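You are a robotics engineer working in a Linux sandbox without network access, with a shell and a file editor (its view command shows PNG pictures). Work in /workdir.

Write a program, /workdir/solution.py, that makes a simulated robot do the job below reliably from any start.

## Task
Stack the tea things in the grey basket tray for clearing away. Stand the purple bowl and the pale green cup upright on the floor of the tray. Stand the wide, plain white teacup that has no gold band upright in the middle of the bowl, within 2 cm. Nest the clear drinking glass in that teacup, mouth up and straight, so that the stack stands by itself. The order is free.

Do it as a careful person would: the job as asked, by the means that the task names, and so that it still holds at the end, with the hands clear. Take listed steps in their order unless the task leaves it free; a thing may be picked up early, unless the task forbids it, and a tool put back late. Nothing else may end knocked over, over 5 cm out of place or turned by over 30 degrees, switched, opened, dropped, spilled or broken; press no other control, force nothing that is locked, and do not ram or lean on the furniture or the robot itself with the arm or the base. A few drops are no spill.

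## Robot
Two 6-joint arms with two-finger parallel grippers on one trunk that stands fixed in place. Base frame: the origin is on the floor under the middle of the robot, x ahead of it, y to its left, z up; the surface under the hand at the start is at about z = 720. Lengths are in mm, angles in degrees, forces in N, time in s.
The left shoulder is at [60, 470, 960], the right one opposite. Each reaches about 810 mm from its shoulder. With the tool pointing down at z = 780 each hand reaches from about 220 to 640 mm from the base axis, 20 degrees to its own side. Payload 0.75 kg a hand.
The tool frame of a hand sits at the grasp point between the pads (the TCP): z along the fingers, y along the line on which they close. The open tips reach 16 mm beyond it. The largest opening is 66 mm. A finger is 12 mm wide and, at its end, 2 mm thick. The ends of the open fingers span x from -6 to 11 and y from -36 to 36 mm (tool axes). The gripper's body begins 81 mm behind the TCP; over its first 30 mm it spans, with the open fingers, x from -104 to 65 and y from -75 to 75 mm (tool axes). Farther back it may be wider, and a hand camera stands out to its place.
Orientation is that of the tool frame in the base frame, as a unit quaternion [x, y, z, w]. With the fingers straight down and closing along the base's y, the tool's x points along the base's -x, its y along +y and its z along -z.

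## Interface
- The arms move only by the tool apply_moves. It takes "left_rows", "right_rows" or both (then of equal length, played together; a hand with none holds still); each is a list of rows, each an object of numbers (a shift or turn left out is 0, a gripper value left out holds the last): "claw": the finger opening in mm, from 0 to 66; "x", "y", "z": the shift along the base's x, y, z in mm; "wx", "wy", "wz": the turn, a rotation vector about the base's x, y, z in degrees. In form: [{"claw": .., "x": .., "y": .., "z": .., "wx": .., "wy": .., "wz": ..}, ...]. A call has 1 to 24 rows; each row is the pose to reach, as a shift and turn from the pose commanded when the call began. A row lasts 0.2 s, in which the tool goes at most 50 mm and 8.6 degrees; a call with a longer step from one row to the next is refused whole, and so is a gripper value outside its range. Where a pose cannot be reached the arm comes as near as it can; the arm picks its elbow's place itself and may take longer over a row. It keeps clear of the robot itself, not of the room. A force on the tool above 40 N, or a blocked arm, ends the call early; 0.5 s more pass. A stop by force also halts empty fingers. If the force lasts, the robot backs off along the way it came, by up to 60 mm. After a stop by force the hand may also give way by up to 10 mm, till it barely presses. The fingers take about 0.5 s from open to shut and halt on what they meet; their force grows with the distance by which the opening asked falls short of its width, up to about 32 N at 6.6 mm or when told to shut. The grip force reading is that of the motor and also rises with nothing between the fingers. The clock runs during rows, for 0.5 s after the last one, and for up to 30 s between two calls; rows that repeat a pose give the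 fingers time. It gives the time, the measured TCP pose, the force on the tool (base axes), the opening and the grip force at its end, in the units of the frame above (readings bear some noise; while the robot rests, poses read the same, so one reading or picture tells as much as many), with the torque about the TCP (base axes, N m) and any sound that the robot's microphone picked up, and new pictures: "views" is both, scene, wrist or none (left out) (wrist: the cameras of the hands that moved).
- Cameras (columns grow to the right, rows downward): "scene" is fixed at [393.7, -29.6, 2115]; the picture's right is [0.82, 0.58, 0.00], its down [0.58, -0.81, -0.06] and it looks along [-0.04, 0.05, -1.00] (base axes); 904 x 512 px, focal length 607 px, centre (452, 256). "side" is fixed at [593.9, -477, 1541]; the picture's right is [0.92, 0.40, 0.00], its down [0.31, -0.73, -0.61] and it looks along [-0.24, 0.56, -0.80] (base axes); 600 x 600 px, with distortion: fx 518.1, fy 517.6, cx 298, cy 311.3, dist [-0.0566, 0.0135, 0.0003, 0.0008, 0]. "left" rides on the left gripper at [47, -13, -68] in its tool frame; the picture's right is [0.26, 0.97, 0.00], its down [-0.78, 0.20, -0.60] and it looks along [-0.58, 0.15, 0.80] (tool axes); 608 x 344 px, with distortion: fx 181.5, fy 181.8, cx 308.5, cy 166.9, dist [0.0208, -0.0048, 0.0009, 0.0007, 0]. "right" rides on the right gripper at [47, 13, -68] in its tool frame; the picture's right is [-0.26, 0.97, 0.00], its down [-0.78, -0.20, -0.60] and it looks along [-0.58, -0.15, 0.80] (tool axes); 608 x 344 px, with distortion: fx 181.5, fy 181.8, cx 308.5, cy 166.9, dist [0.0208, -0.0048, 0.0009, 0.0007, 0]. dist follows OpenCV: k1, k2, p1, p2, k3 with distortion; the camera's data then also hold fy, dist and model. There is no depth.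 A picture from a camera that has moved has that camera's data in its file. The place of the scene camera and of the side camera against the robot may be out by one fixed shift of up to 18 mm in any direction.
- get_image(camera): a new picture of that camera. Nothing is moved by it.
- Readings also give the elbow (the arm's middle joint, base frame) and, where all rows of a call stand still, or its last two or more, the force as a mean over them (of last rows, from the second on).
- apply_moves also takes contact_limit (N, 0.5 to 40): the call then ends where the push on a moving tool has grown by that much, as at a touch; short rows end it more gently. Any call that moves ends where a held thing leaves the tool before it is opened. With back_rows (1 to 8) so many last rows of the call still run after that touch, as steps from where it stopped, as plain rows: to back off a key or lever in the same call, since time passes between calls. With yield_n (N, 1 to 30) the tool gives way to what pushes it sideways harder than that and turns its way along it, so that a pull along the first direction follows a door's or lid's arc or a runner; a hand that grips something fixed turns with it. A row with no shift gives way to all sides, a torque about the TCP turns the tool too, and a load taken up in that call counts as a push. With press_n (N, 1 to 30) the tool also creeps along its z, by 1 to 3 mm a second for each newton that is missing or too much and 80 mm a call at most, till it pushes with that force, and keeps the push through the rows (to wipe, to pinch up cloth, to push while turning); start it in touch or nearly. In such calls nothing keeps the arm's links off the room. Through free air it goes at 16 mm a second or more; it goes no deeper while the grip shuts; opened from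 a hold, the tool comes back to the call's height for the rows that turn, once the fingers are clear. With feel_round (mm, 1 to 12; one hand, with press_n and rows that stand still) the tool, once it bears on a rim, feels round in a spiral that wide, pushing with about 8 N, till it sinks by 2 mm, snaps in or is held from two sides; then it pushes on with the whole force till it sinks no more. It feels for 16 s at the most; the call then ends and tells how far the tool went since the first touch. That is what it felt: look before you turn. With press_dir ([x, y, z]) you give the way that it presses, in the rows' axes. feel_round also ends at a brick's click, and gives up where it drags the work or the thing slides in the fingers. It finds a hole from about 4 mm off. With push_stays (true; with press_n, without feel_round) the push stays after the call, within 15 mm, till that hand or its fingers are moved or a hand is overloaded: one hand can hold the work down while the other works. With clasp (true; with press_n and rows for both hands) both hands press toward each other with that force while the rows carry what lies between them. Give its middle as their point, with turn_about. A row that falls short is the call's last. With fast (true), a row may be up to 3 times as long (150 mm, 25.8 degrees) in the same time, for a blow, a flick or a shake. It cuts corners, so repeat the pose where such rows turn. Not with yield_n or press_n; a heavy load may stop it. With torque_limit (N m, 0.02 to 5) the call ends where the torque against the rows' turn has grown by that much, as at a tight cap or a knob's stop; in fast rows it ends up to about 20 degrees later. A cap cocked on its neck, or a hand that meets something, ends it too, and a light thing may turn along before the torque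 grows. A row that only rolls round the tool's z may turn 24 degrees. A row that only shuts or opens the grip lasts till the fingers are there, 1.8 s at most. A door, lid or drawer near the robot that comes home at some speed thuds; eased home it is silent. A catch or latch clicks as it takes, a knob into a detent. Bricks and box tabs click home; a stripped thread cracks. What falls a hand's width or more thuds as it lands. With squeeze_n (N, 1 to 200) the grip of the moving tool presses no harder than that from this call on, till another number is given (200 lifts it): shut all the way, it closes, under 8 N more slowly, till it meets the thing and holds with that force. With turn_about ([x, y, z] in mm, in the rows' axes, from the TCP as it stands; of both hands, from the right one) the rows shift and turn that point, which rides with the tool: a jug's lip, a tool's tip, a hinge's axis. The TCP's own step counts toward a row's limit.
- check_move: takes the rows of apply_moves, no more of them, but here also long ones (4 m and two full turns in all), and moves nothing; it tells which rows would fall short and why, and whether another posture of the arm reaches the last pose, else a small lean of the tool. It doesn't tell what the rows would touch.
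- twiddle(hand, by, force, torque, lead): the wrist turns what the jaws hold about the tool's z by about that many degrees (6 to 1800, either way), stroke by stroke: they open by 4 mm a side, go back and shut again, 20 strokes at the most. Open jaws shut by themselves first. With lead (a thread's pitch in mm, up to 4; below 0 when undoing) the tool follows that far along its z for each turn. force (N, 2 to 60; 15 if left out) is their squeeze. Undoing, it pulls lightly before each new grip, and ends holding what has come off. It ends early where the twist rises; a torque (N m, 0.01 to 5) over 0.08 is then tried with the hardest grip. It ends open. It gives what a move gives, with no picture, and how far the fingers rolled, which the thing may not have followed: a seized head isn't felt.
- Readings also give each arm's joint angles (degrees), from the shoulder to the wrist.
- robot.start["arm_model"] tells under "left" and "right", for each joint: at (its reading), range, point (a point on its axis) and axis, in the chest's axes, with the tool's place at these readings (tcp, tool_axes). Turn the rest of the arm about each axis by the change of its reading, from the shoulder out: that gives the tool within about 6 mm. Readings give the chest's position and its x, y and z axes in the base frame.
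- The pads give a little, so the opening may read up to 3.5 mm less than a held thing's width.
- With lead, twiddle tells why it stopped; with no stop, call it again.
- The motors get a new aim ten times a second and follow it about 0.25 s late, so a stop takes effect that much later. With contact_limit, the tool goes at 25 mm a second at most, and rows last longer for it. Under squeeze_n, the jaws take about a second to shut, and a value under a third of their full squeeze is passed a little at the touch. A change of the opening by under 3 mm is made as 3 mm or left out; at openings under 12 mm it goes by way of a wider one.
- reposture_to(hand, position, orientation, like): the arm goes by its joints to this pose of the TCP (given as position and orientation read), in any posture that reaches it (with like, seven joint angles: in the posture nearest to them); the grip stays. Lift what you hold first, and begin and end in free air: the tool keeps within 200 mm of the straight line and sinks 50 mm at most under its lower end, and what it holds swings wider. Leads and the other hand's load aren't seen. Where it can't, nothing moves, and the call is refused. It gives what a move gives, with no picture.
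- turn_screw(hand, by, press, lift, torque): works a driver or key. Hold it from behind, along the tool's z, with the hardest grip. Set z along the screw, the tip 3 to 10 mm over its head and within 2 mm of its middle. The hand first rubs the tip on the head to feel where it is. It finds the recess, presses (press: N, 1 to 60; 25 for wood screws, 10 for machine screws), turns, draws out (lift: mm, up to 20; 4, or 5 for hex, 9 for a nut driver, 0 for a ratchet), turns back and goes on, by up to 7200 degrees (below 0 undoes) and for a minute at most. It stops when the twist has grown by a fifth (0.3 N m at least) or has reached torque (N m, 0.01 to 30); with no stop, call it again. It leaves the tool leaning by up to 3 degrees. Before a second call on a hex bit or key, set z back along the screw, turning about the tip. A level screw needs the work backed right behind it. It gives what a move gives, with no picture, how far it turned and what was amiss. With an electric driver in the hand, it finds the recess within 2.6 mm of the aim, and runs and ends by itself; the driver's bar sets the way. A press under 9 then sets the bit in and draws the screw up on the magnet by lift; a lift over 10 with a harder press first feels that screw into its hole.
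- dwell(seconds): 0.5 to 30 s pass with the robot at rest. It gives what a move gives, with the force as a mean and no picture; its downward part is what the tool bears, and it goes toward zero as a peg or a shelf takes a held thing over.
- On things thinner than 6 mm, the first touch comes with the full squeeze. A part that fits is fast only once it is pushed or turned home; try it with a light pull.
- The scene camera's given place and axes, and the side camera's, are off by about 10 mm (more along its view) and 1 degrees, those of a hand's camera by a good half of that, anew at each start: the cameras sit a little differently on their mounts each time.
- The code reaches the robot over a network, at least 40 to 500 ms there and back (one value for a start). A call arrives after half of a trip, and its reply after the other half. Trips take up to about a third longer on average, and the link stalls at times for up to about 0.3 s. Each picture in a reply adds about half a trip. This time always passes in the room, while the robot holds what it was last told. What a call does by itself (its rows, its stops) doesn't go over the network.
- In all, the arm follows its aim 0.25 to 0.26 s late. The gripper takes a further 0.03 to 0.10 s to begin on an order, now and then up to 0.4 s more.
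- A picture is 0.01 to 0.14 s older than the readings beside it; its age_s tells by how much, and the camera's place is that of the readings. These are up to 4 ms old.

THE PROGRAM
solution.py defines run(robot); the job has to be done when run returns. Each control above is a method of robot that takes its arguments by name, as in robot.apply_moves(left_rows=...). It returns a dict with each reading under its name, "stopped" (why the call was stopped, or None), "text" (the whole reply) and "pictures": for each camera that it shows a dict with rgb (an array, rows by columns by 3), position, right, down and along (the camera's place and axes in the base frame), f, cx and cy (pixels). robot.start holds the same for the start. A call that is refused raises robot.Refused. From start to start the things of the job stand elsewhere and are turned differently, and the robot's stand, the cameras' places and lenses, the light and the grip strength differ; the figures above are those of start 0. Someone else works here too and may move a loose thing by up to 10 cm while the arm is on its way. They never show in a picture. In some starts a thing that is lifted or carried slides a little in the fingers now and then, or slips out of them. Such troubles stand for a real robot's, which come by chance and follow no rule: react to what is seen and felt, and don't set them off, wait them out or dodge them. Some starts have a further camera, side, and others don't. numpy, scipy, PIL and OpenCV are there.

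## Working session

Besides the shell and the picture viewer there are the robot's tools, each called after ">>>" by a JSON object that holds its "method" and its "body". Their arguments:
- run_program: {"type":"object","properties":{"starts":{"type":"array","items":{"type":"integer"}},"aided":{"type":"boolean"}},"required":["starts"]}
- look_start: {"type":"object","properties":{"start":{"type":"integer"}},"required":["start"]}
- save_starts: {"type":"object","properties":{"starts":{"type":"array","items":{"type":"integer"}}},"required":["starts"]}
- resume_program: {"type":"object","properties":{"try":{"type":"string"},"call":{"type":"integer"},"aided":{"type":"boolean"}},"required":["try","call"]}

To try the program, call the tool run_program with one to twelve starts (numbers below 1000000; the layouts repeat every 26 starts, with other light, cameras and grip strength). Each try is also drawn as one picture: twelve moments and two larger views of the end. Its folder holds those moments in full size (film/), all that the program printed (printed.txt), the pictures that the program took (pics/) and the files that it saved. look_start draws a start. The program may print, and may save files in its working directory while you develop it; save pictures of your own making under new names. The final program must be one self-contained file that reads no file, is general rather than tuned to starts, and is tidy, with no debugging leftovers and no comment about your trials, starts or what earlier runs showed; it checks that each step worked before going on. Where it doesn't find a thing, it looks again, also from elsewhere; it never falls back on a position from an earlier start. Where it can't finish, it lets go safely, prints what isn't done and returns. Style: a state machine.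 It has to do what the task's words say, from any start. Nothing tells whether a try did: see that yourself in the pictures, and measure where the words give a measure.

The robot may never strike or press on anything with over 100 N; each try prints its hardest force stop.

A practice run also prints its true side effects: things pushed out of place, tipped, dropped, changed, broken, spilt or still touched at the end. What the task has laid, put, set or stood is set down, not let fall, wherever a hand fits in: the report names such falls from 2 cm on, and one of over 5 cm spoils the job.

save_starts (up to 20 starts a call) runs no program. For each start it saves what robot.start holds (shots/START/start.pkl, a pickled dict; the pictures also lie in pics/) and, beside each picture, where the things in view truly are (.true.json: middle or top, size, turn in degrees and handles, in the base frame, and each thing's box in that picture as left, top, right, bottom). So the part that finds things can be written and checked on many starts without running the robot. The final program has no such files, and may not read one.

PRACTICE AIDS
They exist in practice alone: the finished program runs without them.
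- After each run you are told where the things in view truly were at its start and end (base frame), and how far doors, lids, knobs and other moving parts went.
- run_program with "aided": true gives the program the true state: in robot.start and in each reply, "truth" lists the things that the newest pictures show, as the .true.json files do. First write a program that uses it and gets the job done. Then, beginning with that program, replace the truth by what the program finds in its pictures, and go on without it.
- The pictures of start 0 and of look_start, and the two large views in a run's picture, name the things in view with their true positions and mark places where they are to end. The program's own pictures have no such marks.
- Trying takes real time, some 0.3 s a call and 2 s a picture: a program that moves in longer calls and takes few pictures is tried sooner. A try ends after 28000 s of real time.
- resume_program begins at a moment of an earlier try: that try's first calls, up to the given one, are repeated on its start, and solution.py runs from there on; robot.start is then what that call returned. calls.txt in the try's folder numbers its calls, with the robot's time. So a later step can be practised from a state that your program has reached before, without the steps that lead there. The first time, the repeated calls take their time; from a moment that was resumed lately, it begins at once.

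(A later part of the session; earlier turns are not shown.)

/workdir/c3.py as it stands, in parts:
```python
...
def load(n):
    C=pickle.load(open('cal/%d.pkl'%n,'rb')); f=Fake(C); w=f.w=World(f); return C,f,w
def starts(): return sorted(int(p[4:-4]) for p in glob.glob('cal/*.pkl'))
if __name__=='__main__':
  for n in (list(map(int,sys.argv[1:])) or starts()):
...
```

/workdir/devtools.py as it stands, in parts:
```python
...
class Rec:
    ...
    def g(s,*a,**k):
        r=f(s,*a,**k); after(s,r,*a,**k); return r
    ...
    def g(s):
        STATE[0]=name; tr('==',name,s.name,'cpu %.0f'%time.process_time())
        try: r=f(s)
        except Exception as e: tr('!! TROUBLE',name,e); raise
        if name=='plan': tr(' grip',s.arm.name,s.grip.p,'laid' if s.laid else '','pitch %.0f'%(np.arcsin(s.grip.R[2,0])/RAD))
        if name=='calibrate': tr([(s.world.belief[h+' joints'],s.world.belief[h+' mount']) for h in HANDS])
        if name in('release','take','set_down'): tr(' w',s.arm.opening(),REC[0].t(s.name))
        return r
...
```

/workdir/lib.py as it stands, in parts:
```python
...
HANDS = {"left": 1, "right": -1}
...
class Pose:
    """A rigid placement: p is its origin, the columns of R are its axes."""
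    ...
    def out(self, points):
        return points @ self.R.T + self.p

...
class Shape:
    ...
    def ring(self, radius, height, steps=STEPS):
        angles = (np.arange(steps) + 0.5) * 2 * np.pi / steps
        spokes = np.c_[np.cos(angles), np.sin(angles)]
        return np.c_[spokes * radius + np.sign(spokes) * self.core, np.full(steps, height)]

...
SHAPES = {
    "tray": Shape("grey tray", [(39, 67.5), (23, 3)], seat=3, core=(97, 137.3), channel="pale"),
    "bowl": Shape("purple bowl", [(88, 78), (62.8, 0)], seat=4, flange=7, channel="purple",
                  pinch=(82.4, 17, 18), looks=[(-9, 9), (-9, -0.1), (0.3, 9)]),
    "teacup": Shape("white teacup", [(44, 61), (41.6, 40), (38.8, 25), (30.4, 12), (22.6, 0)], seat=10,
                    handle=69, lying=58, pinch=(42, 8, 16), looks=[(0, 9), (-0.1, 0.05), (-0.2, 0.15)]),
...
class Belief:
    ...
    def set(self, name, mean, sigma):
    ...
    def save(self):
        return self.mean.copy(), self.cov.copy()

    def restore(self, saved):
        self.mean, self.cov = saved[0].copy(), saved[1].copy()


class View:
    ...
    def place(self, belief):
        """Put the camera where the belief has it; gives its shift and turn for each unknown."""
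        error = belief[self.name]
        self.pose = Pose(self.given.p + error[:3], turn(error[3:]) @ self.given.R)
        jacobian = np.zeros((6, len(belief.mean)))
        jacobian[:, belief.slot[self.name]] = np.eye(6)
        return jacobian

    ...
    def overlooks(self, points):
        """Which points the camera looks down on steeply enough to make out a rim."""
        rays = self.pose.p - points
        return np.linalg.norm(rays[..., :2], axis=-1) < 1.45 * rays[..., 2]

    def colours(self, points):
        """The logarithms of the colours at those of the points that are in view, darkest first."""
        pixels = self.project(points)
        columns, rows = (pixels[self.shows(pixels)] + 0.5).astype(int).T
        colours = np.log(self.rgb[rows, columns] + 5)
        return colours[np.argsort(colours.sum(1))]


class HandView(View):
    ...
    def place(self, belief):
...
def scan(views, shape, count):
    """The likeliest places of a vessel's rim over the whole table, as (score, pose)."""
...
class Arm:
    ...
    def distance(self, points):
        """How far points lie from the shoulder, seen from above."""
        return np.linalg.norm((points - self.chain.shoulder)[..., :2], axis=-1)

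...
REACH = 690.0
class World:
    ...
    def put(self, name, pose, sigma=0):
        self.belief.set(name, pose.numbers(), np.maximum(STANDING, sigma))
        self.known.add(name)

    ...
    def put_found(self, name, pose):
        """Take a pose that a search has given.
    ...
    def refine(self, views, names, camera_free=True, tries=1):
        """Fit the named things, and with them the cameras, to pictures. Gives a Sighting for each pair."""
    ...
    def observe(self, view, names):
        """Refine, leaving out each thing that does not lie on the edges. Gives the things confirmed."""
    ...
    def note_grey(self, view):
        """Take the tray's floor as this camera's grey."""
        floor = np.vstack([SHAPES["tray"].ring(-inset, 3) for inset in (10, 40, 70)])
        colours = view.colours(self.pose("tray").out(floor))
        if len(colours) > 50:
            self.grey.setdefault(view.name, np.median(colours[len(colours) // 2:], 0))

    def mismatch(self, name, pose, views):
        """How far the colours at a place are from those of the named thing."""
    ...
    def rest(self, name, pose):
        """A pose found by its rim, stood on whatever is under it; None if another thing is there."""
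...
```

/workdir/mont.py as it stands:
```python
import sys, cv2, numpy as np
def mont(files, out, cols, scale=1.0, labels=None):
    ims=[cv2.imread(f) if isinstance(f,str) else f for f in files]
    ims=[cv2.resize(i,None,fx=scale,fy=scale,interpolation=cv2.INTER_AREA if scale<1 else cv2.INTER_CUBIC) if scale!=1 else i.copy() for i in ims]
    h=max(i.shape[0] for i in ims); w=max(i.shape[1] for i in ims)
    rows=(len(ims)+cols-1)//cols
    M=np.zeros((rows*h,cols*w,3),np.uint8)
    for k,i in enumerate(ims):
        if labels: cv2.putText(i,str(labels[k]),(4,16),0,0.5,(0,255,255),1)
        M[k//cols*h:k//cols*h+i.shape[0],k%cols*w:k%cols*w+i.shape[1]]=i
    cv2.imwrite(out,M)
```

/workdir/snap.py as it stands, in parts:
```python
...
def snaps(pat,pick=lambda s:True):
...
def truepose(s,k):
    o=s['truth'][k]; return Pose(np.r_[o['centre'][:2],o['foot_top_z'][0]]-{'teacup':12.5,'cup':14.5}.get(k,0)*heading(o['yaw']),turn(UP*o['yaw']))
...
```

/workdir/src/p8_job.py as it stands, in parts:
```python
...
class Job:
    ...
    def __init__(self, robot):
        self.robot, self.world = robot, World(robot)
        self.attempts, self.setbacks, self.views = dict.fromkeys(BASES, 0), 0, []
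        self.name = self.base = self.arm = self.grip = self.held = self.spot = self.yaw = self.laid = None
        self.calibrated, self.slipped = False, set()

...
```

```bash
cd /workdir && python3 rep.py 036 037 038 | sed 's/.*start/start/; s/cal.*| //' | awk '{printf "%s %s %s %s;  ", $1,$3,$7,$12} END{print ""}'; for r in 039_start136 040_start142; do echo $r; awk '/== carry glass/{f=1} f' runs/$r/trace.txt | grep -v "fit#" | cut -c1-170 | head -32; done; grep -B8 -A14 TROUBLE runs/040_start142/trace.txt | cut -c1-170
```

```text
start109 11 1 1];  start113 9 1 1];  start115 12 2 2];  start29 5 1 2];  start116 7 0 0];  start117 8 1 0];  start118 10 1 0];  start119 11 1 1];  start120 6 0 1];  start121 7 1 0];  start122 6 1 1];  start123 3 0 1];  start124 10 1 0];  start125 8 0 1];  start126 7 1 1];  start127 10 1 1];  start104395 6 1 1];  start1307 10 1 1];  start15485 7 0 0];  start2711 8 2 2];  start32452 10 1 1];  start4099 10 1 1];  start49979 7 1 1];  start512927 7 1 1];  start67867 7 1 1];  start7919 10 1 0];  start86028 7 1 1];  start999331 7 194 31];  
039_start136
132 == carry glass cpu 23
133   move right [ 316.  -207.8  913.7] v 14 err [ 1.4  2.7  1.   0.5 -0.1  0.1] F [ -0.7   0.4 -11.8] w 2.9 elb 107 j6 38 
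134  held glass [ 0.  0.  0.  0. -0. -0.] [ 326.8 -233.4  831.4    0.5   -0.1    1.7] TRUE [ 322. -236.  831.] tilt 1 yaw -87.0
136   move right [384.2 -17.7 913.7] v 18 err [ 0.1  1.8 -2.3 -0.3  0.5 -0. ] F [-17.  -23.4  -6.2] w 2.9 elb 53 j6 -59 
137  held glass [-3.7 -3.   0.1 -1.8  0.1 -2.2] [415.4  -4.  828.3   0.1  -1.2 102.6] TRUE [414.  -6. 827.] tilt 1 yaw 17.0
137  at teacup [ 411.    -3.8  727.5   -0.2   -0.2 -135. ] TRUE [412.4  -3.7 727. ] tilt 0 yaw -132.0
137 == lower glass cpu 24
138   move right [383.3 -17.1 890.5] v 10 err [ 0.1 -1.6  1.5  0.1 -0.1 -0.1] F [1.2 2.9 5.5] w 2.9 elb 56 j6 -62 
139  held glass [ 0.  0.  0.  0. -0. -0.] [411.5  -5.9 808.1   0.   -0.2 105. ] TRUE [412.  -8. 808.] tilt 1 yaw 19.0
140   move right [383.2 -17.1 856.5] v 10 err [ 0.7 -1.3 -0.9 -0.  -0.1 -0.2] F [-1.2 -1.3  2.5] w 2.9 elb 59 j6 -62 
141  held glass [ 0.  -0.4  0.1 -0.1 -0.2 -0.1] [412.1  -5.3 771.6   0.2  -0.2 104.7] TRUE [412.  -8. 770.] tilt 1 yaw 19.0
142   move right [382.9 -17.  833.5] v 10 err [-1.1  0.4 -0.3  0.1  0.1  0. ] F [4.7 3.5 4.3] w 2.9 elb 60 j6 -62 
143  held glass [-7.  -1.3 -0.9 -0.9  4.2 -0.7] [412.9  -9.8 748.5  -3.7  -2.  104.3] TRUE [410.  -5. 749.] tilt 1 yaw 19.0
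144   move right [383.  -16.7 834.8] v 8 err [ 0.9  0.1 -1.5 -0.2  0.  -0. ] F [16.8 21.2 -5.6] w 2.9 elb 62 j6 -65 
144 == set_down glass cpu 26
145   move right [383.  -16.7 817.8] v 4 err [ 0.9 -2.4  4.3  0.2 -0.1 -0.1] F [-2.  -5.   6.5] w 2.9 elb 64 j6 -65 
145  w 2.9 TRUE [411.  -5. 736.] tilt 4 yaw 20.0
145 == release glass cpu 26
147   move right [383.3 -23.4 864. ] v 8 err [ 0.6  3.8  2.1  0.5 -0.1  0. ] F [-0.6  0.3 -9.8] w 29.5 elb 62 j6 -66 
147  w 29.5 TRUE [412.  -5. 735.] tilt 4 yaw 20.0
147 == check glass cpu 26
148  at glass [413.   -7.9 736.7  -0.2   0.8 105. ] TRUE [412.  -5. 735.] tilt 4 yaw 20.0
148 == choose glass cpu 26
149   move right [384.1 -19.5 885. ] v 20 err [-0.1  0.2  2.   0.1 -0.  -0.1] F [-0.1 -0.4 -8.3] w 29.5 elb 60 j6 -65 
151   move right [ 270. -450. 1040.] v 30 err [ 1.2 -0.9 -0.9  0.  -0.2 -0.4] F [ 2.1  0.7 -8.3] w 29.5 elb 121 j6 9 
040_start142
152 == carry glass cpu 20
153   move right [ 351.5 -269.9  916.1] v 14 err [-1.8  0.8 -0.1  0.  -0.  -0.2] F [ -0.4  -0.5 -11.6] w 3.8 elb 110 j6 78 
154  held glass [ 0.2 -0.6  0.  -0.2  0.2  0.2] [ 325.2 -290.3  830.1   -0.3    0.2   -0.6] TRUE [ 319. -289.  830.] tilt 1 yaw -91.0
156   move right [359.3 -18.6 916.3] v 18 err [-0.   0.7 -1.2 -0.4  0.6 -0.1] F [-14.8 -23.9  -5.9] w 3.8 elb 54 j6 -19 
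157  held glass [-0.5 -0.2 -0.2  0.2  0.3  0.3] [387.9 -30.4 829.1  -0.8   0.8 120.2] TRUE [382. -30. 828.] tilt 2 yaw 29.0
157  at teacup [ 388.9  -29.2  727.6    0.1   -0.1 -135. ] TRUE [384.4 -28.7 727. ] tilt 0 yaw -132.0
157 == lower glass cpu 21
158   move right [358.5 -18.9 892.6] v 10 err [ 0.2 -0.4 -1.1 -0.  -0.1  0.2] F [15.7 24.6 -2.2] w 3.8 elb 59 j6 -18 
159  held glass [ 0.   0.2  0.5  0.1 -0.1 -0.1] [389.  -29.7 806.   -0.   -0.  120.1] TRUE [383. -30. 805.] tilt 1 yaw 29.0
160   move right [358.6 -18.7 858. ] v 10 err [-0.5 -0.8  0.4  0.1 -0.   0.2] F [3.1 3.4 3.2] w 3.2 elb 63 j6 -18 
161  held glass [-1.9 -1.4  0.6 -0.9  1.3  0. ] [390.5 -30.7 773.3  -0.6  -1.4 120.2] TRUE [382. -31. 771.] tilt 2 yaw 25.0
162   move right [358.4 -18.8 835.3] v 10 err [ 0.7  0.   0.7 -0.1  0.  -0.4] F [0.9 2.9 3.8] w 3.1 elb 63 j6 -18 
163  held glass [ 0.   0.1  0.5  0.  -0.2 -0.1] [389.4 -29.6 750.7   0.1   0.1 119.5] TRUE [383. -31. 748.] tilt 2 yaw 24.0
163 == set_down glass cpu 22
164   move right [358.2 -18.5 817.7] v 4 err [ 0.4  0.9  5.7  0.3 -0.3  0.1] F [ 3.1  4.4 10.9] w 3.0 elb 64 j6 -19 
164  w 3.0 TRUE [382. -30. 736.] tilt 3 yaw 24.0
164 == release glass cpu 22
166   move right [356.2 -16.8 864.6] v 8 err [0.4 0.6 1.2 0.1 0.  0.2] F [ 4.1  7.2 -7. ] w 30.0 elb 61 j6 -19 
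166  w 30.0 TRUE [383. -30. 736.] tilt 3 yaw 24.0
166 == check glass cpu 22
167  at glass [388.1 -29.2 738.8  -1.1   0.3 120. ] TRUE [383. -30. 736.] tilt 3 yaw 24.0
167 == choose glass cpu 22
168   move right [356.4 -16.  885. ] v 20 err [-0.3 -0.7 -0.3 -0.  -0.  -0.1] F [ 0.  -0.7 -8.6] w 30.0 elb 60 j6 -19 
170   move right [ 270. -450. 1040.] v 30 err [-0.4  0.4  0.6  0.1 -0.2  0. ] F [ 2.   0.8 -9.7] w 30.0 elb 121 j6 4 
120   move left [ 270.  450. 1040.] v 30 err [-1.2  1.6 -0.8 -0.1  0.1  0. ] F [ 1.5 -1.  -7.6] w 15.5 elb 122 j6 3 
121   fit#84 scene tray 238/1.00 bowl 110/1.00 teacup 54/1.00 cup 44/0.95 glass 0/0.00
122   fit#85 side tray 137/0.99 bowl 58/0.98 teacup 31/0.81 cup 30/1.00 glass 72/0.51
122 == plan glass cpu 16
122  grip right [ -6.7  32.9 101.3]  pitch -32
122 == approach glass cpu 17
124   move right [ 731.2 -547.9  911.3] v 30 err [-0.   5.2  2.3  0.   0.1  0.1] F [-34.7   7.9  -0.4] w 29.0 elb 42 j6 -30 
125   fit#86 right glass 170/0.00
125 !! TROUBLE approach the drinking glass is not where it was
125 == recover glass cpu 17
126   move right [ 707.7 -545.5  951.5] v 8 err [-0.3 -4.9  1.3 -0.3 -0.4 -0.4] F [28.9 -3.9  0.2] w 29.9 elb 50 j6 -32 
126 == retrace glass cpu 17
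128   move right [ 564.1 -557.1  922.2] v 30 err [-0.8  1.1 -6.6  0.6  0.4 -0. ] F [-26.2   7.4  -4.5] w 51.9 elb 52 j6 39 
129   fit#87 right tray 0/0.00 bowl 0/0.00 teacup 0/0.00 cup 0/0.00
131   move right [ 598.9 -611.1  936.4] v 30 err [ 1.5  0.2  2.8 -0.3 -0.4  0.4] F [15.8 -4.4 -1. ] w 51.9 elb 49 j6 -54 
132   fit#88 right tray 27/0.81 bowl 0/0.00 teacup 0/0.00 cup 3/0.00
132   fit#89 right tray 27/0.89 bowl 0/0.00 teacup 0/0.00
132 == choose glass cpu 17
133   move right [ 270. -450. 1040.] v 30 err [-1.7  0.7 -3.4  0.5  0.2  0.1] F [11.   0.1  1.6] w 51.9 elb 122 j6 3 
134   fit#90 scene tray 238/1.00 bowl 110/1.00 teacup 54/1.00 cup 44/0.95
135   fit#91 side tray 137/0.98 bowl 58/0.98 teacup 31/0.81 cup 30/0.93
135   fit#92 right glass 0/0.00 glass 0/0.00 glass 117/0.61 glass 74/0.64
135   guess glass [ 325. -290.  720.    0.    0.    0.] -> 0.45 [ 326.  -289.5  720.    -0.     0.     0. ]
```

```bash
cd /workdir && grep -n "glass" runs/040_start142/trace.txt | cut -c1-190 | head -50; ls runs/040_start142/pics | head -30; cat ov.py | head -30; cat snap.py
```

```text
49: 28   fit#24 left glass 0/0.00 glass 0/0.00 glass 12/0.67 glass 0/0.00 glass 0/0.00 glass 0/0.00 glass 161/0.56 glass 117/0.56 glass 74/0.57
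50: 28   guess glass [ 325. -290.  720.    0.    0.    0.] -> 0.56 [ 324.8 -290.1  720.    -0.     0.     0. ]
51: 28   fit#25 scene glass 0/0.00 glass 74/0.62
52: 28   guess glass [ 737.5 -580.   720.     0.     0.     0. ] -> 0.59 [ 737.1 -580.4  720.    -0.    -0.     0. ]
53: 28   fit#26 left glass 120/0.17 glass 10/0.10 glass 0/0.00 glass 79/0.20
54: 28   guess glass [677.5 280.  720.    0.    0.    0. ] -> -0.27 [678.6 280.9 720.   -0.    0.   -0. ]
55: 28  locate glass 10 True [ 737.1 -580.4  720.    -0.    -0.     0. ] TRUE [ 320. -290.  720.] tilt 0 yaw -90.0
113: 58   fit#44 scene tray 238/1.00 bowl 110/1.00 teacup 58/1.00 cup 46/0.96 glass 0/0.00
114: 59   fit#45 side tray 137/0.98 bowl 58/0.98 teacup 33/1.00 cup 29/0.93 glass 72/0.53
174: 89   fit#64 scene tray 238/1.00 bowl 110/1.00 teacup 58/1.00 cup 45/0.98 glass 0/0.00
175: 90   fit#65 side tray 137/0.99 bowl 58/0.98 teacup 33/1.00 cup 31/0.97 glass 72/0.50
236:121   fit#84 scene tray 238/1.00 bowl 110/1.00 teacup 54/1.00 cup 44/0.95 glass 0/0.00
237:122   fit#85 side tray 137/0.99 bowl 58/0.98 teacup 31/0.81 cup 30/1.00 glass 72/0.51
238:122 == plan glass cpu 16
240:122 == approach glass cpu 17
242:125   fit#86 right glass 170/0.00
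243:125 !! TROUBLE approach the drinking glass is not where it was
244:125 == recover glass cpu 17
246:126 == retrace glass cpu 17
252:132 == choose glass cpu 17
256:135   fit#92 right glass 0/0.00 glass 0/0.00 glass 117/0.61 glass 74/0.64
257:135   guess glass [ 325. -290.  720.    0.    0.    0.] -> 0.45 [ 326.  -289.5  720.    -0.     0.     0. ]
258:135   fit#93 scene glass 100/0.36 glass 68/0.35
259:135   guess glass [ 325.  -130.   722.8    0.     0.     0. ] -> 0.35 [ 324.1 -132.3  722.8    0.    -0.    -0. ]
260:135   fit#94 right glass 49/0.02 glass 0/0.00 glass 99/0.14 glass 83/0.34
261:135   guess glass [ 735.  -372.5  720.     0.     0.     0. ] -> 0.16 [ 732.5 -371.6  720.    -0.    -0.    -0. ]
262:135  locate glass 4 False [ 738.4 -580.6  720.    -0.     0.     0. ] TRUE [ 320. -290.  720.] tilt 0 yaw -90.0
263:135 == seek glass cpu 18
267:138   fit#96 left glass 34/0.41
268:138   guess glass [560. 315. 720.   0.   0.   0.] -> 0.38 [559.9 315.2 720.    0.   -0.   -0. ]
269:138   fit#97 left glass 48/0.33
270:138   guess glass [200.  137.5 720.    0.    0.    0. ] -> 0.31 [201.3 138.3 720.   -0.    0.    0. ]
271:138   fit#98 left glass 58/0.17
272:138   guess glass [232.5 215.  720.    0.    0.    0. ] -> 0.16 [231.9 214.3 720.    0.   -0.    0. ]
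273:138  locate glass 1 False [ 738.4 -580.6  720.    -0.     0.     0. ] TRUE [ 320. -290.  720.] tilt 0 yaw -90.0
277:141   fit#100 right glass 97/0.63
278:141   guess glass [ 327.5 -287.5  720.     0.     0.     0. ] -> 0.59 [ 325.7 -289.3  720.     0.    -0.     0. ]
279:141  locate glass 1 True [ 325.7 -289.3  720.     0.    -0.     0. ] TRUE [ 320. -290.  720.] tilt 0 yaw -90.0
280:141 == plan glass cpu 18
282:141 == approach glass cpu 19
284:143   fit#101 right tray 70/1.00 bowl 0/0.00 teacup 0/0.00 cup 35/0.89 glass 145/0.70
285:143  at glass [ 326.2 -289.6  720.     0.     0.     0. ] TRUE [ 320. -290.  720.] tilt 0 yaw -90.0
287:145   fit#102 right tray 72/1.00 bowl 0/0.00 teacup 0/0.00 cup 37/0.89 glass 154/0.76
288:145  at glass [ 326.5 -289.8  720.     0.     0.     0. ] TRUE [ 320. -290.  720.] tilt 0 yaw -90.0
290:147   fit#103 right tray 65/1.00 bowl 0/0.00 teacup 0/0.00 cup 28/1.00 glass 178/0.78
291:147  at glass [ 326.6 -289.9  719.9    0.     0.     0. ] TRUE [ 320. -290.  720.] tilt 0 yaw -90.0
292:147 == take glass cpu 19
294:149   fit#104 right tray 56/1.00 bowl 0/0.00 teacup 0/0.00 cup 0/0.00 glass 202/0.70
295:149  at glass [ 325.8 -289.5  719.9   -0.     0.     0. ] TRUE [ 320. -290.  720.] tilt 0 yaw -90.0
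297:150 == lift glass cpu 20
000_left.json
000_left.png
000_right.json
000_right.png
000_scene.json
000_scene.png
000_side.json
000_side.png
004_scene.json
004_scene.png
007_left.json
007_left.png
009_left.json
009_left.png
013_left.json
013_left.png
016_left.json
016_left.png
021_right.json
021_right.png
024_right.json
024_right.png
028_right.json
028_right.png
031_right.json
031_right.png
034_scene.json
034_scene.png
035_side.json
035_side.png
import sys,pickle,glob,numpy as np,cv2
from mont import mont
d=sorted(glob.glob('/workdir/runs/%s*'%sys.argv[1]))[-1]; L=pickle.load(open(d+'/log.pkl','rb')); O=pickle.load(open(d+'/over.pkl','rb'))
cols=int(sys.argv[2]); sc=float(sys.argv[3]); ims=[]
for a in sys.argv[4:]:
    ks=[int(k) for k in a.split('+')]; i,c,_=O[ks[0]]
    im=((L[i][2]['pictures'][c]['rgb'][...,::-1]/255.)**.7*255).astype(np.uint8); im=cv2.resize(im,None,fx=sc,fy=sc,interpolation=cv2.INTER_CUBIC)
    for k in ks:
        for u,v,h in O[k][2]: cv2.circle(im,(int((u+.5)*sc),int((v+.5)*sc)),1,(0,255,0) if h else (0,0,255),-1)
    ims.append(im)
mont(ims,'/workdir/v/a.png',cols,1,sys.argv[4:])
import pickle,glob,numpy as np,cv2
import lib as S
from lib import *
from mont import mont
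np.set_printoptions(precision=1,suppress=True,linewidth=200,formatter={'float':lambda x:'%5.1f'%x})
class R:
    def __init__(s,log): s.log=log; s.start=log[0][2]
    def get_image(s,camera): return s.log[s.i][2]
def snaps(pat,pick=lambda s:True):
    for d in sorted(glob.glob(('/workdir/runs/%s*'%pat if pat[-1]!='/' else '/workdir/runs/'+pat[:-1]))):
        log=pickle.load(open(d+'/log.pkl','rb')); r=R(log); w=World(r)
        for s in pickle.load(open(d+'/snaps.pkl','rb')):
            if not pick(s): continue
            for k,sl in s['slot'].items(): assert w.belief.slot[k]==sl,k
            w.belief.restore((s['mean'],s['cov'])); w.known=set(s['known']); w.grey=dict(s['grey']); w.homes=dict(s.get('homes',{})); r.i=s['i']; w.last_held=dict(s.get('last_held',{}))
            w.reply=[l[2] for l in log[:s['i']+1] if isinstance(l[2],dict) and 'left_joint angles' in l[2]][-1]
            s['run']=d.split('/')[-1]; s['rgb']=log[s['i']][2]['pictures'][s['camera']]['rgb']
            for k in ('held','grip'):
                if s[k] is not None: s[k]=Pose(*s[k])
            yield s,w,w.view(s['camera'])
def truepose(s,k):
    o=s['truth'][k]; return Pose(np.r_[o['centre'][:2],o['foot_top_z'][0]]-{'teacup':12.5,'cup':14.5}.get(k,0)*heading(o['yaw']),turn(UP*o['yaw']))
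def draw(s,sets,sc=2,crop=None):
    im=((s['rgb'][...,::-1]/255.)**.7*255).astype(np.uint8); im=cv2.resize(im,None,fx=sc,fy=sc,interpolation=cv2.INTER_CUBIC)
    for px,c in sets:
        for u,v in px: cv2.circle(im,(int((u+.5)*sc),int((v+.5)*sc)),1,c,-1)
    if crop is not None:
        u,v,w,h=crop; im=cv2.getRectSubPix(im,(int(w*sc),int(h*sc)),(float(u*sc),float(v*sc)))
    return im
```

View /workdir/runs/040_start142/film.png

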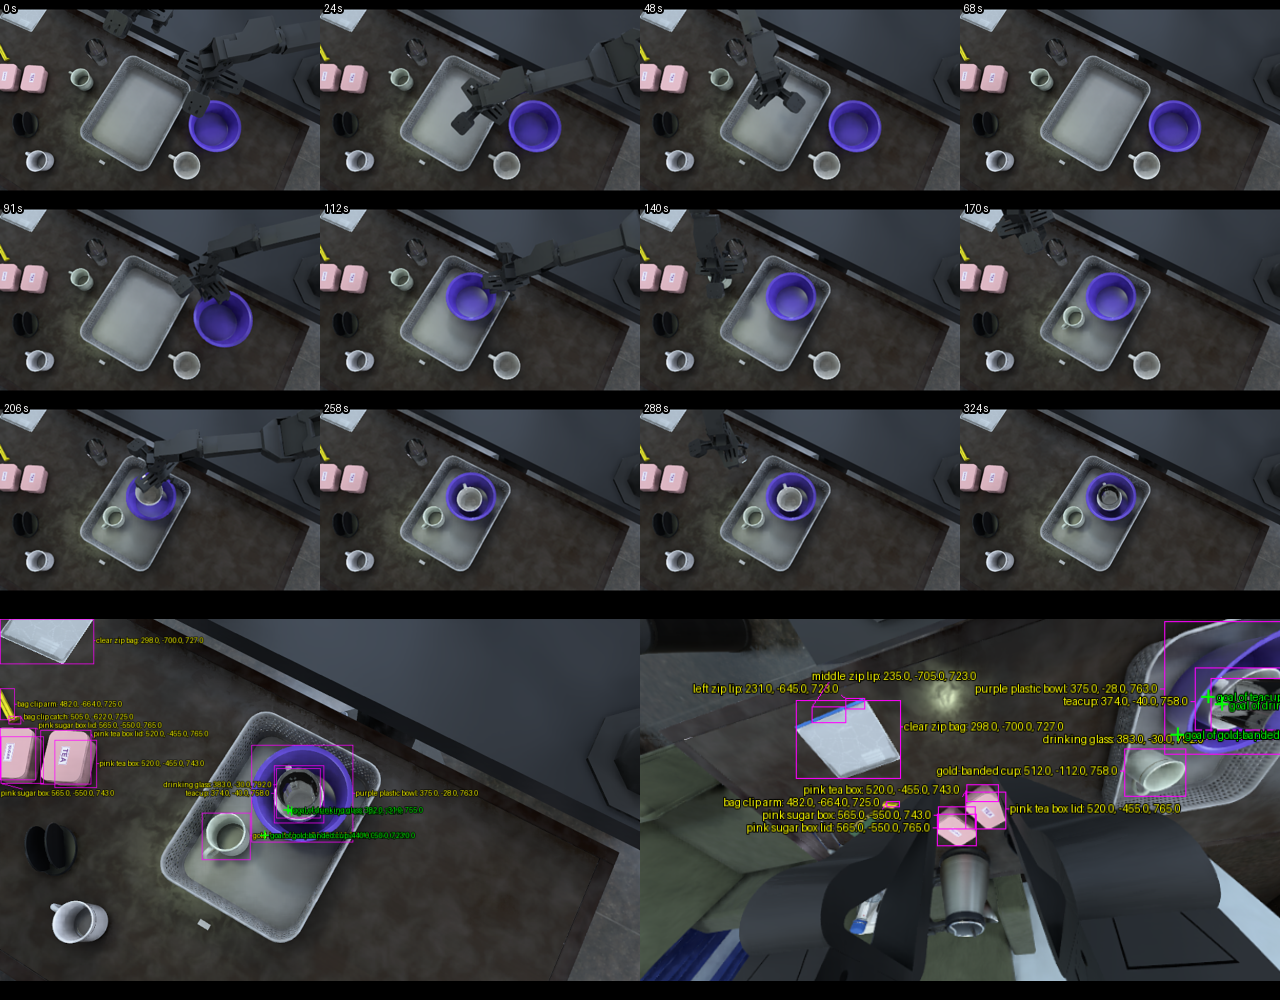

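```bash
cd /workdir && nproc && cat > loc.py <<'E'
"""candidates of the first search in traced runs -> loc.pkl"""
import sys,glob,pickle,numpy as np
from multiprocessing import Pool
import cv2; cv2.setNumThreads(1)
from snap import *
def work(d):
    run=d.split('/')[-1]; out=[]
    try:
        S=pickle.load(open(d+'/snaps.pkl','rb'))
        first=[s['i'] for s in S if s['state']=='choose'][:2]
        views=[]; 
        for s,w,v in snaps(run+'/',lambda s:(s['state']=='calibrate' and s['camera'] in HANDS) or (s['i'] in first and s['i']-first[0]<2)):
            views.append(v); last=s
        if 'glass' not in last['truth']: return []
        fixed=[v for v in views if v.name not in HANDS]
        for v in fixed:
            if 'tray' in w.observe(v,['tray']): w.note_grey(v)
        for v in views: v.place(w.belief)
        saved=w.belief.save()
        for tag,vs in (('all',views),('fixed',fixed),('scene',fixed[:1])):
            if tag=='scene' and len(fixed)==1: continue
            w.belief.restore(saved); w.known={'tray'}
            for name in ('bowl','teacup','cup','glass'):
                true=truepose(last,name); shape=SHAPES[name]; c=[]
                for score,pose in scan(vs,shape,10):
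                    pose=w.rest(name,pose)
                    if pose is None: continue
                    reach=min(a.distance(pose.p) for a in w.arms.values())
                    if reach>REACH: continue
                    sv,kn=w.belief.save(),set(w.known); w.put_found(name,pose)
                    vv=[v for v in vs if v.overlooks(pose.p)]
                    sg=[(x.count,x.support) for x in w.refine(vv,[name]).values()]
                    p=w.pose(name); w.known=kn; w.belief.restore(sv)
                    for v in vs: v.place(w.belief)
                    mouth,sur=(np.vstack([shape.ring(shape.radius*k,shape.height,40) for k in ks]) for ks in (np.linspace(.6,.97,6),(1.3,1.6)))
                    f=[]
                    for v in vv:
                        a,b=v.colours(p.out(mouth)),v.colours(p.out(sur)); a=a[a.max(1)<np.log(250)]
                        if v.name in w.grey and len(a)>80 and len(b)>20: f.append((np.median(a[len(a)//2:],0),np.median(a,0),np.median(b,0),w.grey[v.name]))
                    c.append(dict(p=p.p,score=score,reach=reach,sg=sg,mis=w.mismatch(name,p,vv),f=f,true=np.linalg.norm((p.p-true.p)[:2])<18))
                out.append((run,tag,name,c))
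                t=[x for x in c if x['true']]
                w.put(name,Pose(t[0]['p'] if t else true.p,true.R),[3,3,0,0,0,1.5])
    except Exception as e: print(run,repr(e))
    return out
if __name__=='__main__':
    ds=sorted(sum((glob.glob('/workdir/runs/%s_*'%a) for a in sys.argv[1:]),[]))
    with Pool() as p: r=sum(p.map(work,ds,1),[])
    pickle.dump(r,open('loc.pkl','wb')); print(len(r))
E
time OMP_NUM_THREADS=1 OPENBLAS_NUM_THREADS=1 python3 loc.py 036 037 038 039 040
```

```text
2
624
real	4m16.863s
user	8m14.445s
sys	0m6.938s
```

```bash
cd /workdir && cat > loc2.py <<'E'
import pickle,numpy as np,sys
np.set_printoptions(precision=2,suppress=True,linewidth=200)
R=pickle.load(open('loc.pkl','rb'))
def old(x,name):
    w=np.minimum([c for c,s in x['sg']],50); return (w@[s for c,s in x['sg']] if len(w) else 0)/max(w.sum()+3,28)-x['mis']
def report(f,show=True):
    for name in('bowl','teacup','cup','glass'):
        for tag in('all','fixed','scene'):
            rows=[]
            for run,t,n,c in R:
                if t!=tag or n!=name: continue
                tr=[f(x,n) for x in c if x['true']]; fa=[(f(x,n),x['p'][:2]) for x in c if not x['true']]
                b=max(fa,key=lambda e:e[0]) if fa else (-1,None)
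                rows.append((max(tr) if tr else -1,b[0],run,b[1]))
            T=np.array([r[0] for r in rows]); F=np.array([r[1] for r in rows])
            print('%-7s%-6s n%d true low'%(name,tag,len(rows)),np.sort(T)[:5],'med %.2f'%np.median(T),'false high',np.sort(F)[::-1][:4],'margin',np.sort(T-F)[:4])
            if show and name=='glass':
                for r in sorted(rows,key=lambda r:-r[1])[:3]: print('        ',r)
if __name__=='__main__':
    report(old)
    for tr in (True,False):
        F=[]
        for run,t,n,c in R:
            if n=='glass' and t!='scene':
                for x in c:
                    if x['true']==tr and x['f'] and (tr or old(x,n)+x['mis']>0.4):
                        a=np.array(x['f']); g=lambda d:[d.mean(1),d[:,1]-(d[:,0]+d[:,2])/2,d[:,2]-d[:,1]]
                        F.append(np.r_[np.median(g(a[:,0]-a[:,3]),1),np.median(g(a[:,0]-a[:,2]),1),np.median(g(a[:,1]-a[:,2]),1),x['reach'],x['mis']])
        print(tr,len(F)); print(np.percentile(F,[0,3,25,50,75,97,100],axis=0))
E
python3 loc2.py
```

```text
bowl   all    n52 true low [0.84 0.86 0.87 0.87 0.88] med 0.97 false high [0.35 0.29 0.25 0.25] margin [0.63 0.66 0.67 0.7 ]
bowl   fixed  n52 true low [0.79 0.86 0.9  0.9  0.91] med 0.97 false high [0.45 0.38 0.37 0.32] margin [0.47 0.58 0.59 0.61]
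bowl   scene  n52 true low [0.6  0.81 0.82 0.82 0.82] med 0.94 false high [0.38 0.38 0.38 0.36] margin [0.56 0.56 0.57 0.57]
teacup all    n52 true low [0.87 0.87 0.87 0.87 0.88] med 0.90 false high [0.56 0.5  0.46 0.46] margin [0.37 0.4  0.44 0.46]
teacup fixed  n52 true low [0.75 0.85 0.87 0.89 0.89] med 0.93 false high [0.61 0.56 0.5  0.46] margin [0.34 0.39 0.42 0.46]
teacup scene  n52 true low [0.83 0.83 0.85 0.85 0.85] med 0.90 false high [0.5  0.46 0.43 0.43] margin [0.43 0.44 0.44 0.44]
cup    all    n52 true low [0.83 0.84 0.85 0.87 0.87] med 0.93 false high [0.35 0.32 0.26 0.25] margin [0.59 0.59 0.62 0.65]
cup    fixed  n52 true low [0.68 0.71 0.75 0.75 0.79] med 0.87 false high [0.32 0.29 0.28 0.25] margin [0.52 0.54 0.55 0.57]
cup    scene  n52 true low [0.58 0.61 0.62 0.64 0.65] med 0.78 false high [0.57 0.5  0.5  0.5 ] margin [0.15 0.17 0.22 0.22]
glass  all    n52 true low [0.54 0.54 0.54 0.57 0.57] med 0.64 false high [0.61 0.61 0.59 0.48] margin [0.   0.04 0.09 0.13]
         (np.float64(0.6546364166907069), np.float64(0.6104328523862375), '038_start49979', array([ 181.3 , -518.28]))
         (np.float64(0.6955439804580739), np.float64(0.6060606060606061), '037_start121', array([ 557.96, -418.36]))
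         (np.float64(0.5895166416905547), np.float64(0.5864354920958694), '040_start142', array([ 737.06, -580.4 ]))
glass  fixed  n52 true low [0.39 0.4  0.41 0.41 0.46] med 0.64 false high [0.67 0.61 0.61 0.59] margin [-0.21 -0.17 -0.06 -0.04]
         (np.float64(0.6314680465165902), np.float64(0.6666666666666666), '037_start127', array([ 665.69, -317.58]))
         (np.float64(0.7006087224533827), np.float64(0.6104328523862375), '038_start49979', array([ 181.3 , -518.28]))
         (np.float64(0.3977050093016514), np.float64(0.6060606060606061), '037_start121', array([ 557.96, -418.36]))
glass  scene  n52 true low [0.43 0.51 0.52 0.55 0.55] med 0.64 false high [0.67 0.63 0.61 0.61] margin [-0.05 -0.02 -0.02 -0.02]
         (np.float64(0.6738544474393531), np.float64(0.6666666666666666), '037_start127', array([ 665.69, -317.58]))
         (np.float64(0.5860491709548313), np.float64(0.6333333333333333), '038_start7919', array([ 669.65, -347.33]))
         (np.float64(0.6377889981397821), np.float64(0.6104328523862375), '038_start49979', array([ 181.3 , -518.28]))
True 104
[[ -0.94  -0.04  -0.09   0.04  -0.03  -0.02  -0.27  -0.02  -0.02 311.42   0.  ]
 [ -0.91  -0.03  -0.08   0.12  -0.02  -0.    -0.19  -0.02  -0.   311.78   0.  ]
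 [ -0.78  -0.01  -0.03   0.2   -0.     0.03  -0.04  -0.     0.02 322.77   0.  ]
 [ -0.69  -0.    -0.01   0.25   0.     0.04   0.08   0.     0.03 347.21   0.  ]
 [ -0.6    0.     0.01   0.27   0.01   0.05   0.14   0.01   0.05 350.66   0.  ]
 [ -0.22   0.03   0.04   0.62   0.02   0.07   0.29   0.02   0.08 384.07   0.19]
 [ -0.16   0.04   0.07   0.67   0.03   0.1    0.41   0.04   0.08 387.35   0.21]]
False 57
[[ -1.87  -0.13  -0.6   -1.25  -0.2   -0.45  -1.38  -0.19  -0.41 131.13   0.  ]
 [ -1.86  -0.12  -0.3   -0.85  -0.13  -0.19  -1.1   -0.13  -0.19 133.42   0.  ]
 [ -1.19  -0.03  -0.07  -0.34  -0.02  -0.    -0.58  -0.04  -0.   215.6    0.  ]
 [ -0.99  -0.01   0.01  -0.03   0.01   0.03  -0.22   0.01   0.04 467.22   0.  ]
 [ -0.49   0.04   0.04   0.29   0.03   0.06   0.2    0.02   0.09 613.17   0.04]
 [  0.37   0.14   0.09   1.38   0.13   0.17   1.35   0.13   0.22 687.46   1.12]
 [  0.42   0.25   0.09   1.39   0.23   0.2    1.38   0.2    0.22 689.34   1.82]]
```

```bash
cd /workdir && cat > loc3.py <<'E'
from loc2 import *
from lib import SHAPES
def feat(x):
    if not x['f']: return None
    a=np.array(x['f']); d=a[:,0]-a[:,3]
    return np.median([a[:,0].mean(1)-a[:,2].mean(1),d[:,1]-(d[:,0]+d[:,2])/2,d[:,2]-d[:,1]],1)
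rows=[]
for run,t,n,c in R:
    if n=='glass':
        for x in c:
            raw=old(x,n)+x['mis']
            if not x['true'] and raw-x['mis']>0.42: rows.append((raw,run,t,x['p'][:2].round(),round(x['reach']),round(x['score'],2),[(a,round(float(b),2)) for a,b in x['sg'] if a],feat(x)))
for r in sorted(rows,key=lambda r:-r[0])[:32]: print('%.2f'%r[0],*r[1:])
print('true')
rows=[]
for run,t,n,c in R:
    if n=='glass' and t!='all':
        for x in c:
            if x['true']: rows.append((old(x,n)+x['mis'],run,t,round(x['score'],2),[(a,round(float(b),2)) for a,b in x['sg'] if a],feat(x)))
for r in sorted(rows,key=lambda r:r[0])[:8]: print('%.2f'%r[0],*r[1:])
print(np.percentile([r[3] for r in rows],[0,5,50,100]))
E
python3 loc3.py
```

```text
0.67 037_start127 fixed [ 666. -318.] 624 0.39 [(27, 0.74)] None
0.67 037_start127 scene [ 666. -318.] 624 0.4 [(27, 0.74)] None
0.63 038_start7919 scene [ 670. -347.] 622 0.34 [(27, 0.7)] None
0.61 038_start49979 all [ 181. -518.] 131 0.31 [(51, 0.65)] [-0.09  0.02 -0.01]
0.61 038_start49979 fixed [ 181. -518.] 131 0.31 [(51, 0.65)] [-0.09  0.02 -0.01]
0.61 038_start49979 scene [ 181. -518.] 131 0.31 [(51, 0.65)] [-0.09  0.02 -0.01]
0.61 038_start49979 fixed [ 675. -365.] 624 0.22 [(18, 0.94)] None
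0.61 037_start121 all [ 558. -418.] 500 0.42 [(30, 0.67)] None
0.61 037_start121 fixed [ 558. -418.] 500 0.42 [(30, 0.67)] None
0.61 037_start121 scene [ 558. -418.] 500 0.42 [(30, 0.67)] None
0.59 037_start117 scene [258. 570.] 222 0.37 [(29, 0.66)] None
0.59 038_start86028 fixed [ 685. -333.] 640 0.3 [(29, 0.66)] None
0.59 038_start86028 scene [ 685. -333.] 640 0.3 [(29, 0.66)] None
0.59 040_start142 all [ 737. -580.] 687 0.4 [(74, 0.62)] [ 0.29  0.06 -0.08]
0.59 040_start142 fixed [ 737. -580.] 687 0.4 [(74, 0.62)] [ 0.29  0.06 -0.08]
0.59 040_start30 scene [ 521. -425.] 465 0.38 [(26, 0.65)] None
0.58 038_start104395 scene [ 659. -300.] 624 0.33 [(47, 0.62)] [-0.12  0.06 -0.13]
0.57 038_start2711 scene [ 647. -358.] 598 0.37 [(39, 0.62)] [-0.17  0.05 -0.08]
0.57 038_start999331 scene [ 513. -365.] 465 0.41 [(39, 0.62)] None
0.57 039_start999331 scene [ 513. -365.] 465 0.42 [(39, 0.62)] None
0.57 040_start999331 scene [ 513. -365.] 465 0.41 [(39, 0.62)] None
0.57 039_start129 scene [255. 568.] 218 0.33 [(65, 0.6)] [-0.68 -0.02  0.06]
0.57 039_start132 fixed [ 701. -355.] 653 0.29 [(75, 0.6)] [-0.37  0.04 -0.07]
0.56 039_start134 scene [267. 618.] 254 0.3 [(64, 0.59)] [-0.35 -0.03  0.08]
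0.56 037_start124 fixed [ 667. -307.] 630 0.3 [(31, 0.61)] None
0.56 037_start124 scene [ 667. -307.] 630 0.3 [(31, 0.61)] None
0.55 038_start104395 scene [ 491. -385.] 438 0.35 [(35, 0.6)] None
0.55 038_start86028 scene [ 655. -305.] 617 0.3 [(55, 0.58)] [-0.11  0.07 -0.11]
0.54 038_start4099 scene [ 661. -266.] 634 0.29 [(82, 0.57)] [-0.06  0.06 -0.11]
0.54 040_start148 fixed [ 641. -327.] 597 0.27 [(77, 0.57)] [ 0.01  0.06 -0.08]
0.54 040_start141 scene [ 677. -285.] 645 0.29 [(86, 0.57)] [-0.12  0.05 -0.09]
0.53 040_start139 scene [336.  94.] 467 0.3 [(73, 0.56)] [ 0.32 -0.01  0.02]
true
0.43 038_start512927 scene 0.4 [(99, 0.45)] [ 0.15 -0.03  0.03]
0.51 040_start148 scene 0.45 [(61, 0.54)] [ 0.26  0.03 -0.06]
0.52 040_start142 scene 0.37 [(117, 0.55)] [ 0.16 -0.05  0.04]
0.53 038_start4099 fixed 0.45 [(64, 0.5), (75, 0.6)] [ 0.21  0.01 -0.04]
0.55 039_start128 scene 0.44 [(88, 0.58)] [ 0.19  0.   -0.04]
0.55 039_start129 scene 0.46 [(69, 0.58)] [ 0.21  0.07 -0.13]
0.55 037_start126 scene 0.46 [(96, 0.58)] [ 0.14 -0.02  0.03]
0.55 039_start136 fixed 0.46 [(67, 0.6), (106, 0.54)] [ 0.19  0.02 -0.06]
[0.37 0.39 0.46 0.56]
```

```bash
cd /workdir && cat > loc4.py <<'E'
from loc2 import *
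from lib import SHAPES
def feat(x):
    if not x['f']: return None
    a=np.array(x['f']); d=a[:,0]-a[:,3]
    return np.median([a[:,0].mean(1)-a[:,2].mean(1),d[:,1]-(d[:,0]+d[:,2])/2,d[:,2]-d[:,1]],1)
def mk(lo,hi,den,r0,rs):
    def f(x,n):
        w=np.minimum([c for c,s in x['sg']],50); s=(w@[s for c,s in x['sg']] if len(w) else 0)/max(w.sum()+3,den if n=='glass' else 28)
        looks=np.array(SHAPES[n].looks,float); ft=feat(x)
        if n=='glass': looks[0]=lo,hi
        mis=0 if ft is None else np.abs(ft-np.clip(ft,*looks.T))@[.8,8,2]
        return s-mis-max(0,x['reach']-r0)/rs
    return f
for a in ((-.8,.75,53,560,400),(-.1,.75,53,560,400)):
    print(a); report(mk(*a))
E
python3 loc4.py | grep -v "^bowl"
```

```text
(-0.8, 0.75, 53, 560, 400)
teacup all    n52 true low [0.87 0.87 0.87 0.87 0.88] med 0.90 false high [0.46 0.46 0.39 0.37] margin [0.44 0.46 0.51 0.51]
teacup fixed  n52 true low [0.75 0.85 0.87 0.89 0.89] med 0.93 false high [0.61 0.46 0.43 0.41] margin [0.34 0.46 0.47 0.48]
teacup scene  n52 true low [0.83 0.83 0.85 0.85 0.85] med 0.90 false high [0.46 0.43 0.43 0.41] margin [0.43 0.44 0.44 0.46]
cup    all    n52 true low [0.83 0.84 0.85 0.87 0.87] med 0.93 false high [0.35 0.32 0.26 0.24] margin [0.59 0.59 0.62 0.68]
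cup    fixed  n52 true low [0.68 0.71 0.75 0.75 0.79] med 0.87 false high [0.32 0.29 0.28 0.25] margin [0.52 0.54 0.55 0.57]
cup    scene  n52 true low [0.58 0.61 0.62 0.64 0.65] med 0.78 false high [0.57 0.5  0.5  0.47] margin [0.15 0.17 0.22 0.22]
glass  all    n52 true low [0.54 0.54 0.54 0.57 0.57] med 0.64 false high [0.61 0.48 0.47 0.45] margin [0.04 0.17 0.19 0.2 ]
         (np.float64(0.6546364166907069), np.float64(0.6104328523862375), '038_start49979', array([ 181.3 , -518.28]))
         (np.float64(0.7154016306850833), np.float64(0.48027444253859347), '040_start148', array([236.78, 562.2 ]))
         (np.float64(0.6455468875931971), np.float64(0.4716981132075472), '036_start29', array([149.84, 606.6 ]))
glass  fixed  n52 true low [0.53 0.55 0.55 0.55 0.57] med 0.64 false high [0.61 0.48 0.48 0.47] margin [0.09 0.15 0.16 0.19]
         (np.float64(0.7006087224533827), np.float64(0.6104328523862375), '038_start49979', array([ 181.3 , -518.28]))
         (np.float64(0.6940533160033346), np.float64(0.48435252188622774), '037_start119', array([314.76,  89.16]))
         (np.float64(0.6428637439480832), np.float64(0.48027444253859347), '040_start148', array([236.78, 562.2 ]))
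glass  scene  n52 true low [0.43 0.51 0.52 0.55 0.55] med 0.64 false high [0.61 0.57 0.56 0.53] margin [-0.02  0.03  0.03  0.05]
         (np.float64(0.6377889981397821), np.float64(0.6104328523862375), '038_start49979', array([ 181.3 , -518.28]))
         (np.float64(0.5468963631391851), np.float64(0.5660377358490566), '039_start129', array([254.54, 568.  ]))
         (np.float64(0.6334231805929919), np.float64(0.5601415094339622), '039_start134', array([267.19, 617.76]))
(-0.1, 0.75, 53, 560, 400)
teacup all    n52 true low [0.87 0.87 0.87 0.87 0.88] med 0.90 false high [0.46 0.46 0.39 0.37] margin [0.44 0.46 0.51 0.51]
teacup fixed  n52 true low [0.75 0.85 0.87 0.89 0.89] med 0.93 false high [0.61 0.46 0.43 0.41] margin [0.34 0.46 0.47 0.48]
teacup scene  n52 true low [0.83 0.83 0.85 0.85 0.85] med 0.90 false high [0.46 0.43 0.43 0.41] margin [0.43 0.44 0.44 0.46]
cup    all    n52 true low [0.83 0.84 0.85 0.87 0.87] med 0.93 false high [0.35 0.32 0.26 0.24] margin [0.59 0.59 0.62 0.68]
cup    fixed  n52 true low [0.68 0.71 0.75 0.75 0.79] med 0.87 false high [0.32 0.29 0.28 0.25] margin [0.52 0.54 0.55 0.57]
cup    scene  n52 true low [0.58 0.61 0.62 0.64 0.65] med 0.78 false high [0.57 0.5  0.5  0.47] margin [0.15 0.17 0.22 0.22]
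glass  all    n52 true low [0.54 0.54 0.54 0.57 0.57] med 0.64 false high [0.61 0.47 0.45 0.41] margin [0.04 0.17 0.2  0.21]
         (np.float64(0.6546364166907069), np.float64(0.6104328523862375), '038_start49979', array([ 181.3 , -518.28]))
         (np.float64(0.6455468875931971), np.float64(0.4716981132075472), '036_start29', array([149.84, 606.6 ]))
         (np.float64(0.6457543144849647), np.float64(0.44992743105950656), '037_start124', array([154.88, 577.44]))
glass  fixed  n52 true low [0.53 0.55 0.55 0.55 0.57] med 0.64 false high [0.61 0.48 0.47 0.46] margin [0.09 0.15 0.19 0.19]
         (np.float64(0.7006087224533827), np.float64(0.6104328523862375), '038_start49979', array([ 181.3 , -518.28]))
         (np.float64(0.6940533160033346), np.float64(0.48435252188622774), '037_start119', array([314.76,  89.16]))
         (np.float64(0.6939206079159985), np.float64(0.4716981132075472), '036_start29', array([149.84, 606.6 ]))
glass  scene  n52 true low [0.43 0.51 0.52 0.55 0.55] med 0.64 false high [0.61 0.53 0.51 0.5 ] margin [0.03 0.03 0.05 0.1 ]
         (np.float64(0.6377889981397821), np.float64(0.6104328523862375), '038_start49979', array([ 181.3 , -518.28]))
         (np.float64(0.6405776846028419), np.float64(0.5298526751098476), '040_start139', array([335.74,  93.81]))
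         (np.float64(0.5601415094339622), np.float64(0.506638714185884), '038_start4099', array([234.71, 574.93]))
```

```bash
cd /workdir && cat > loc5.py <<'E'
from loc4 import *
import glob
tray={}
for run in {r[0] for r in R}:
    tray[run]=np.array(pickle.load(open('runs/%s/snaps.pkl'%run,'rb'))[0]['truth']['tray']['centre'][:2])
for run,t,n,c in R:
    for x in c: x['reach']=np.linalg.norm(x['p'][:2]-tray[run])
print('true dist',{k:round(max(x['reach'] for r in R if r[2]==k for x in r[3] if x['true'])) for k in('bowl','cup','teacup','glass')})
report(mk(-.8,.75,53,400,500))
E
sed -i 's/^for a in ((-.8/if __name__=="__main__":\n  for a in ((-.8/' loc4.py; python3 loc5.py
```

```text
true dist {'bowl': 435, 'cup': 253, 'teacup': 305, 'glass': 285}
bowl   all    n52 true low [0.84 0.84 0.86 0.87 0.87] med 0.96 false high [0.27 0.21 0.1  0.1 ] margin [0.67 0.71 0.77 0.81]
bowl   fixed  n52 true low [0.77 0.86 0.86 0.87 0.9 ] med 0.97 false high [0.35 0.3  0.28 0.23] margin [0.57 0.58 0.64 0.67]
bowl   scene  n52 true low [0.58 0.79 0.8  0.81 0.82] med 0.94 false high [0.29 0.28 0.22 0.21] margin [0.58 0.61 0.66 0.66]
teacup all    n52 true low [0.87 0.87 0.87 0.87 0.88] med 0.90 false high [0.37 0.37 0.35 0.34] margin [0.51 0.55 0.55 0.55]
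teacup fixed  n52 true low [0.75 0.85 0.87 0.89 0.89] med 0.93 false high [0.61 0.44 0.41 0.4 ] margin [0.34 0.5  0.51 0.52]
teacup scene  n52 true low [0.83 0.83 0.85 0.85 0.85] med 0.90 false high [0.46 0.43 0.43 0.41] margin [0.44 0.44 0.46 0.47]
cup    all    n52 true low [0.83 0.84 0.85 0.87 0.87] med 0.93 false high [0.34 0.28 0.18 0.16] margin [0.6  0.66 0.69 0.74]
cup    fixed  n52 true low [0.68 0.71 0.75 0.75 0.79] med 0.87 false high [0.29 0.28 0.28 0.25] margin [0.52 0.54 0.55 0.61]
cup    scene  n52 true low [0.58 0.61 0.62 0.64 0.65] med 0.78 false high [0.57 0.5  0.5  0.5 ] margin [0.15 0.17 0.22 0.22]
glass  all    n52 true low [0.54 0.54 0.54 0.57 0.57] med 0.64 false high [0.45 0.43 0.42 0.36] margin [0.21 0.22 0.23 0.25]
         (np.float64(0.7004573571300938), np.float64(0.45271267478483357), '040_start30', array([ 676.74, -389.52]))
         (np.float64(0.6546364166907069), np.float64(0.42679900744416877), '038_start49979', array([ 675.34, -365.03]))
         (np.float64(0.7154016306850833), np.float64(0.4184474383210893), '040_start148', array([ 641.21, -326.99]))
glass  fixed  n52 true low [0.53 0.55 0.55 0.55 0.57] med 0.64 false high [0.54 0.52 0.5  0.5 ] margin [0.07 0.08 0.1  0.1 ]
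         (np.float64(0.6428637439480832), np.float64(0.5390835579514824), '040_start148', array([ 641.17, -326.62]))
         (np.float64(0.5863715572453436), np.float64(0.5177174413253567), '037_start123', array([ 679.28, -289.07]))
         (np.float64(0.6061046109589798), np.float64(0.5038526884331493), '039_start138', array([ 687.38, -281.02]))
glass  scene  n52 true low [0.43 0.51 0.52 0.55 0.55] med 0.64 false high [0.55 0.55 0.54 0.53] margin [-0.02  0.04  0.09  0.09]
         (np.float64(0.78125), np.float64(0.548885077186964), '038_start86028', array([ 654.61, -304.75]))
         (np.float64(0.6909380813180973), np.float64(0.5471698113207547), '038_start104395', array([ 659.27, -299.79]))
         (np.float64(0.625), np.float64(0.5375164545853445), '040_start141', array([ 677.37, -284.86]))
```

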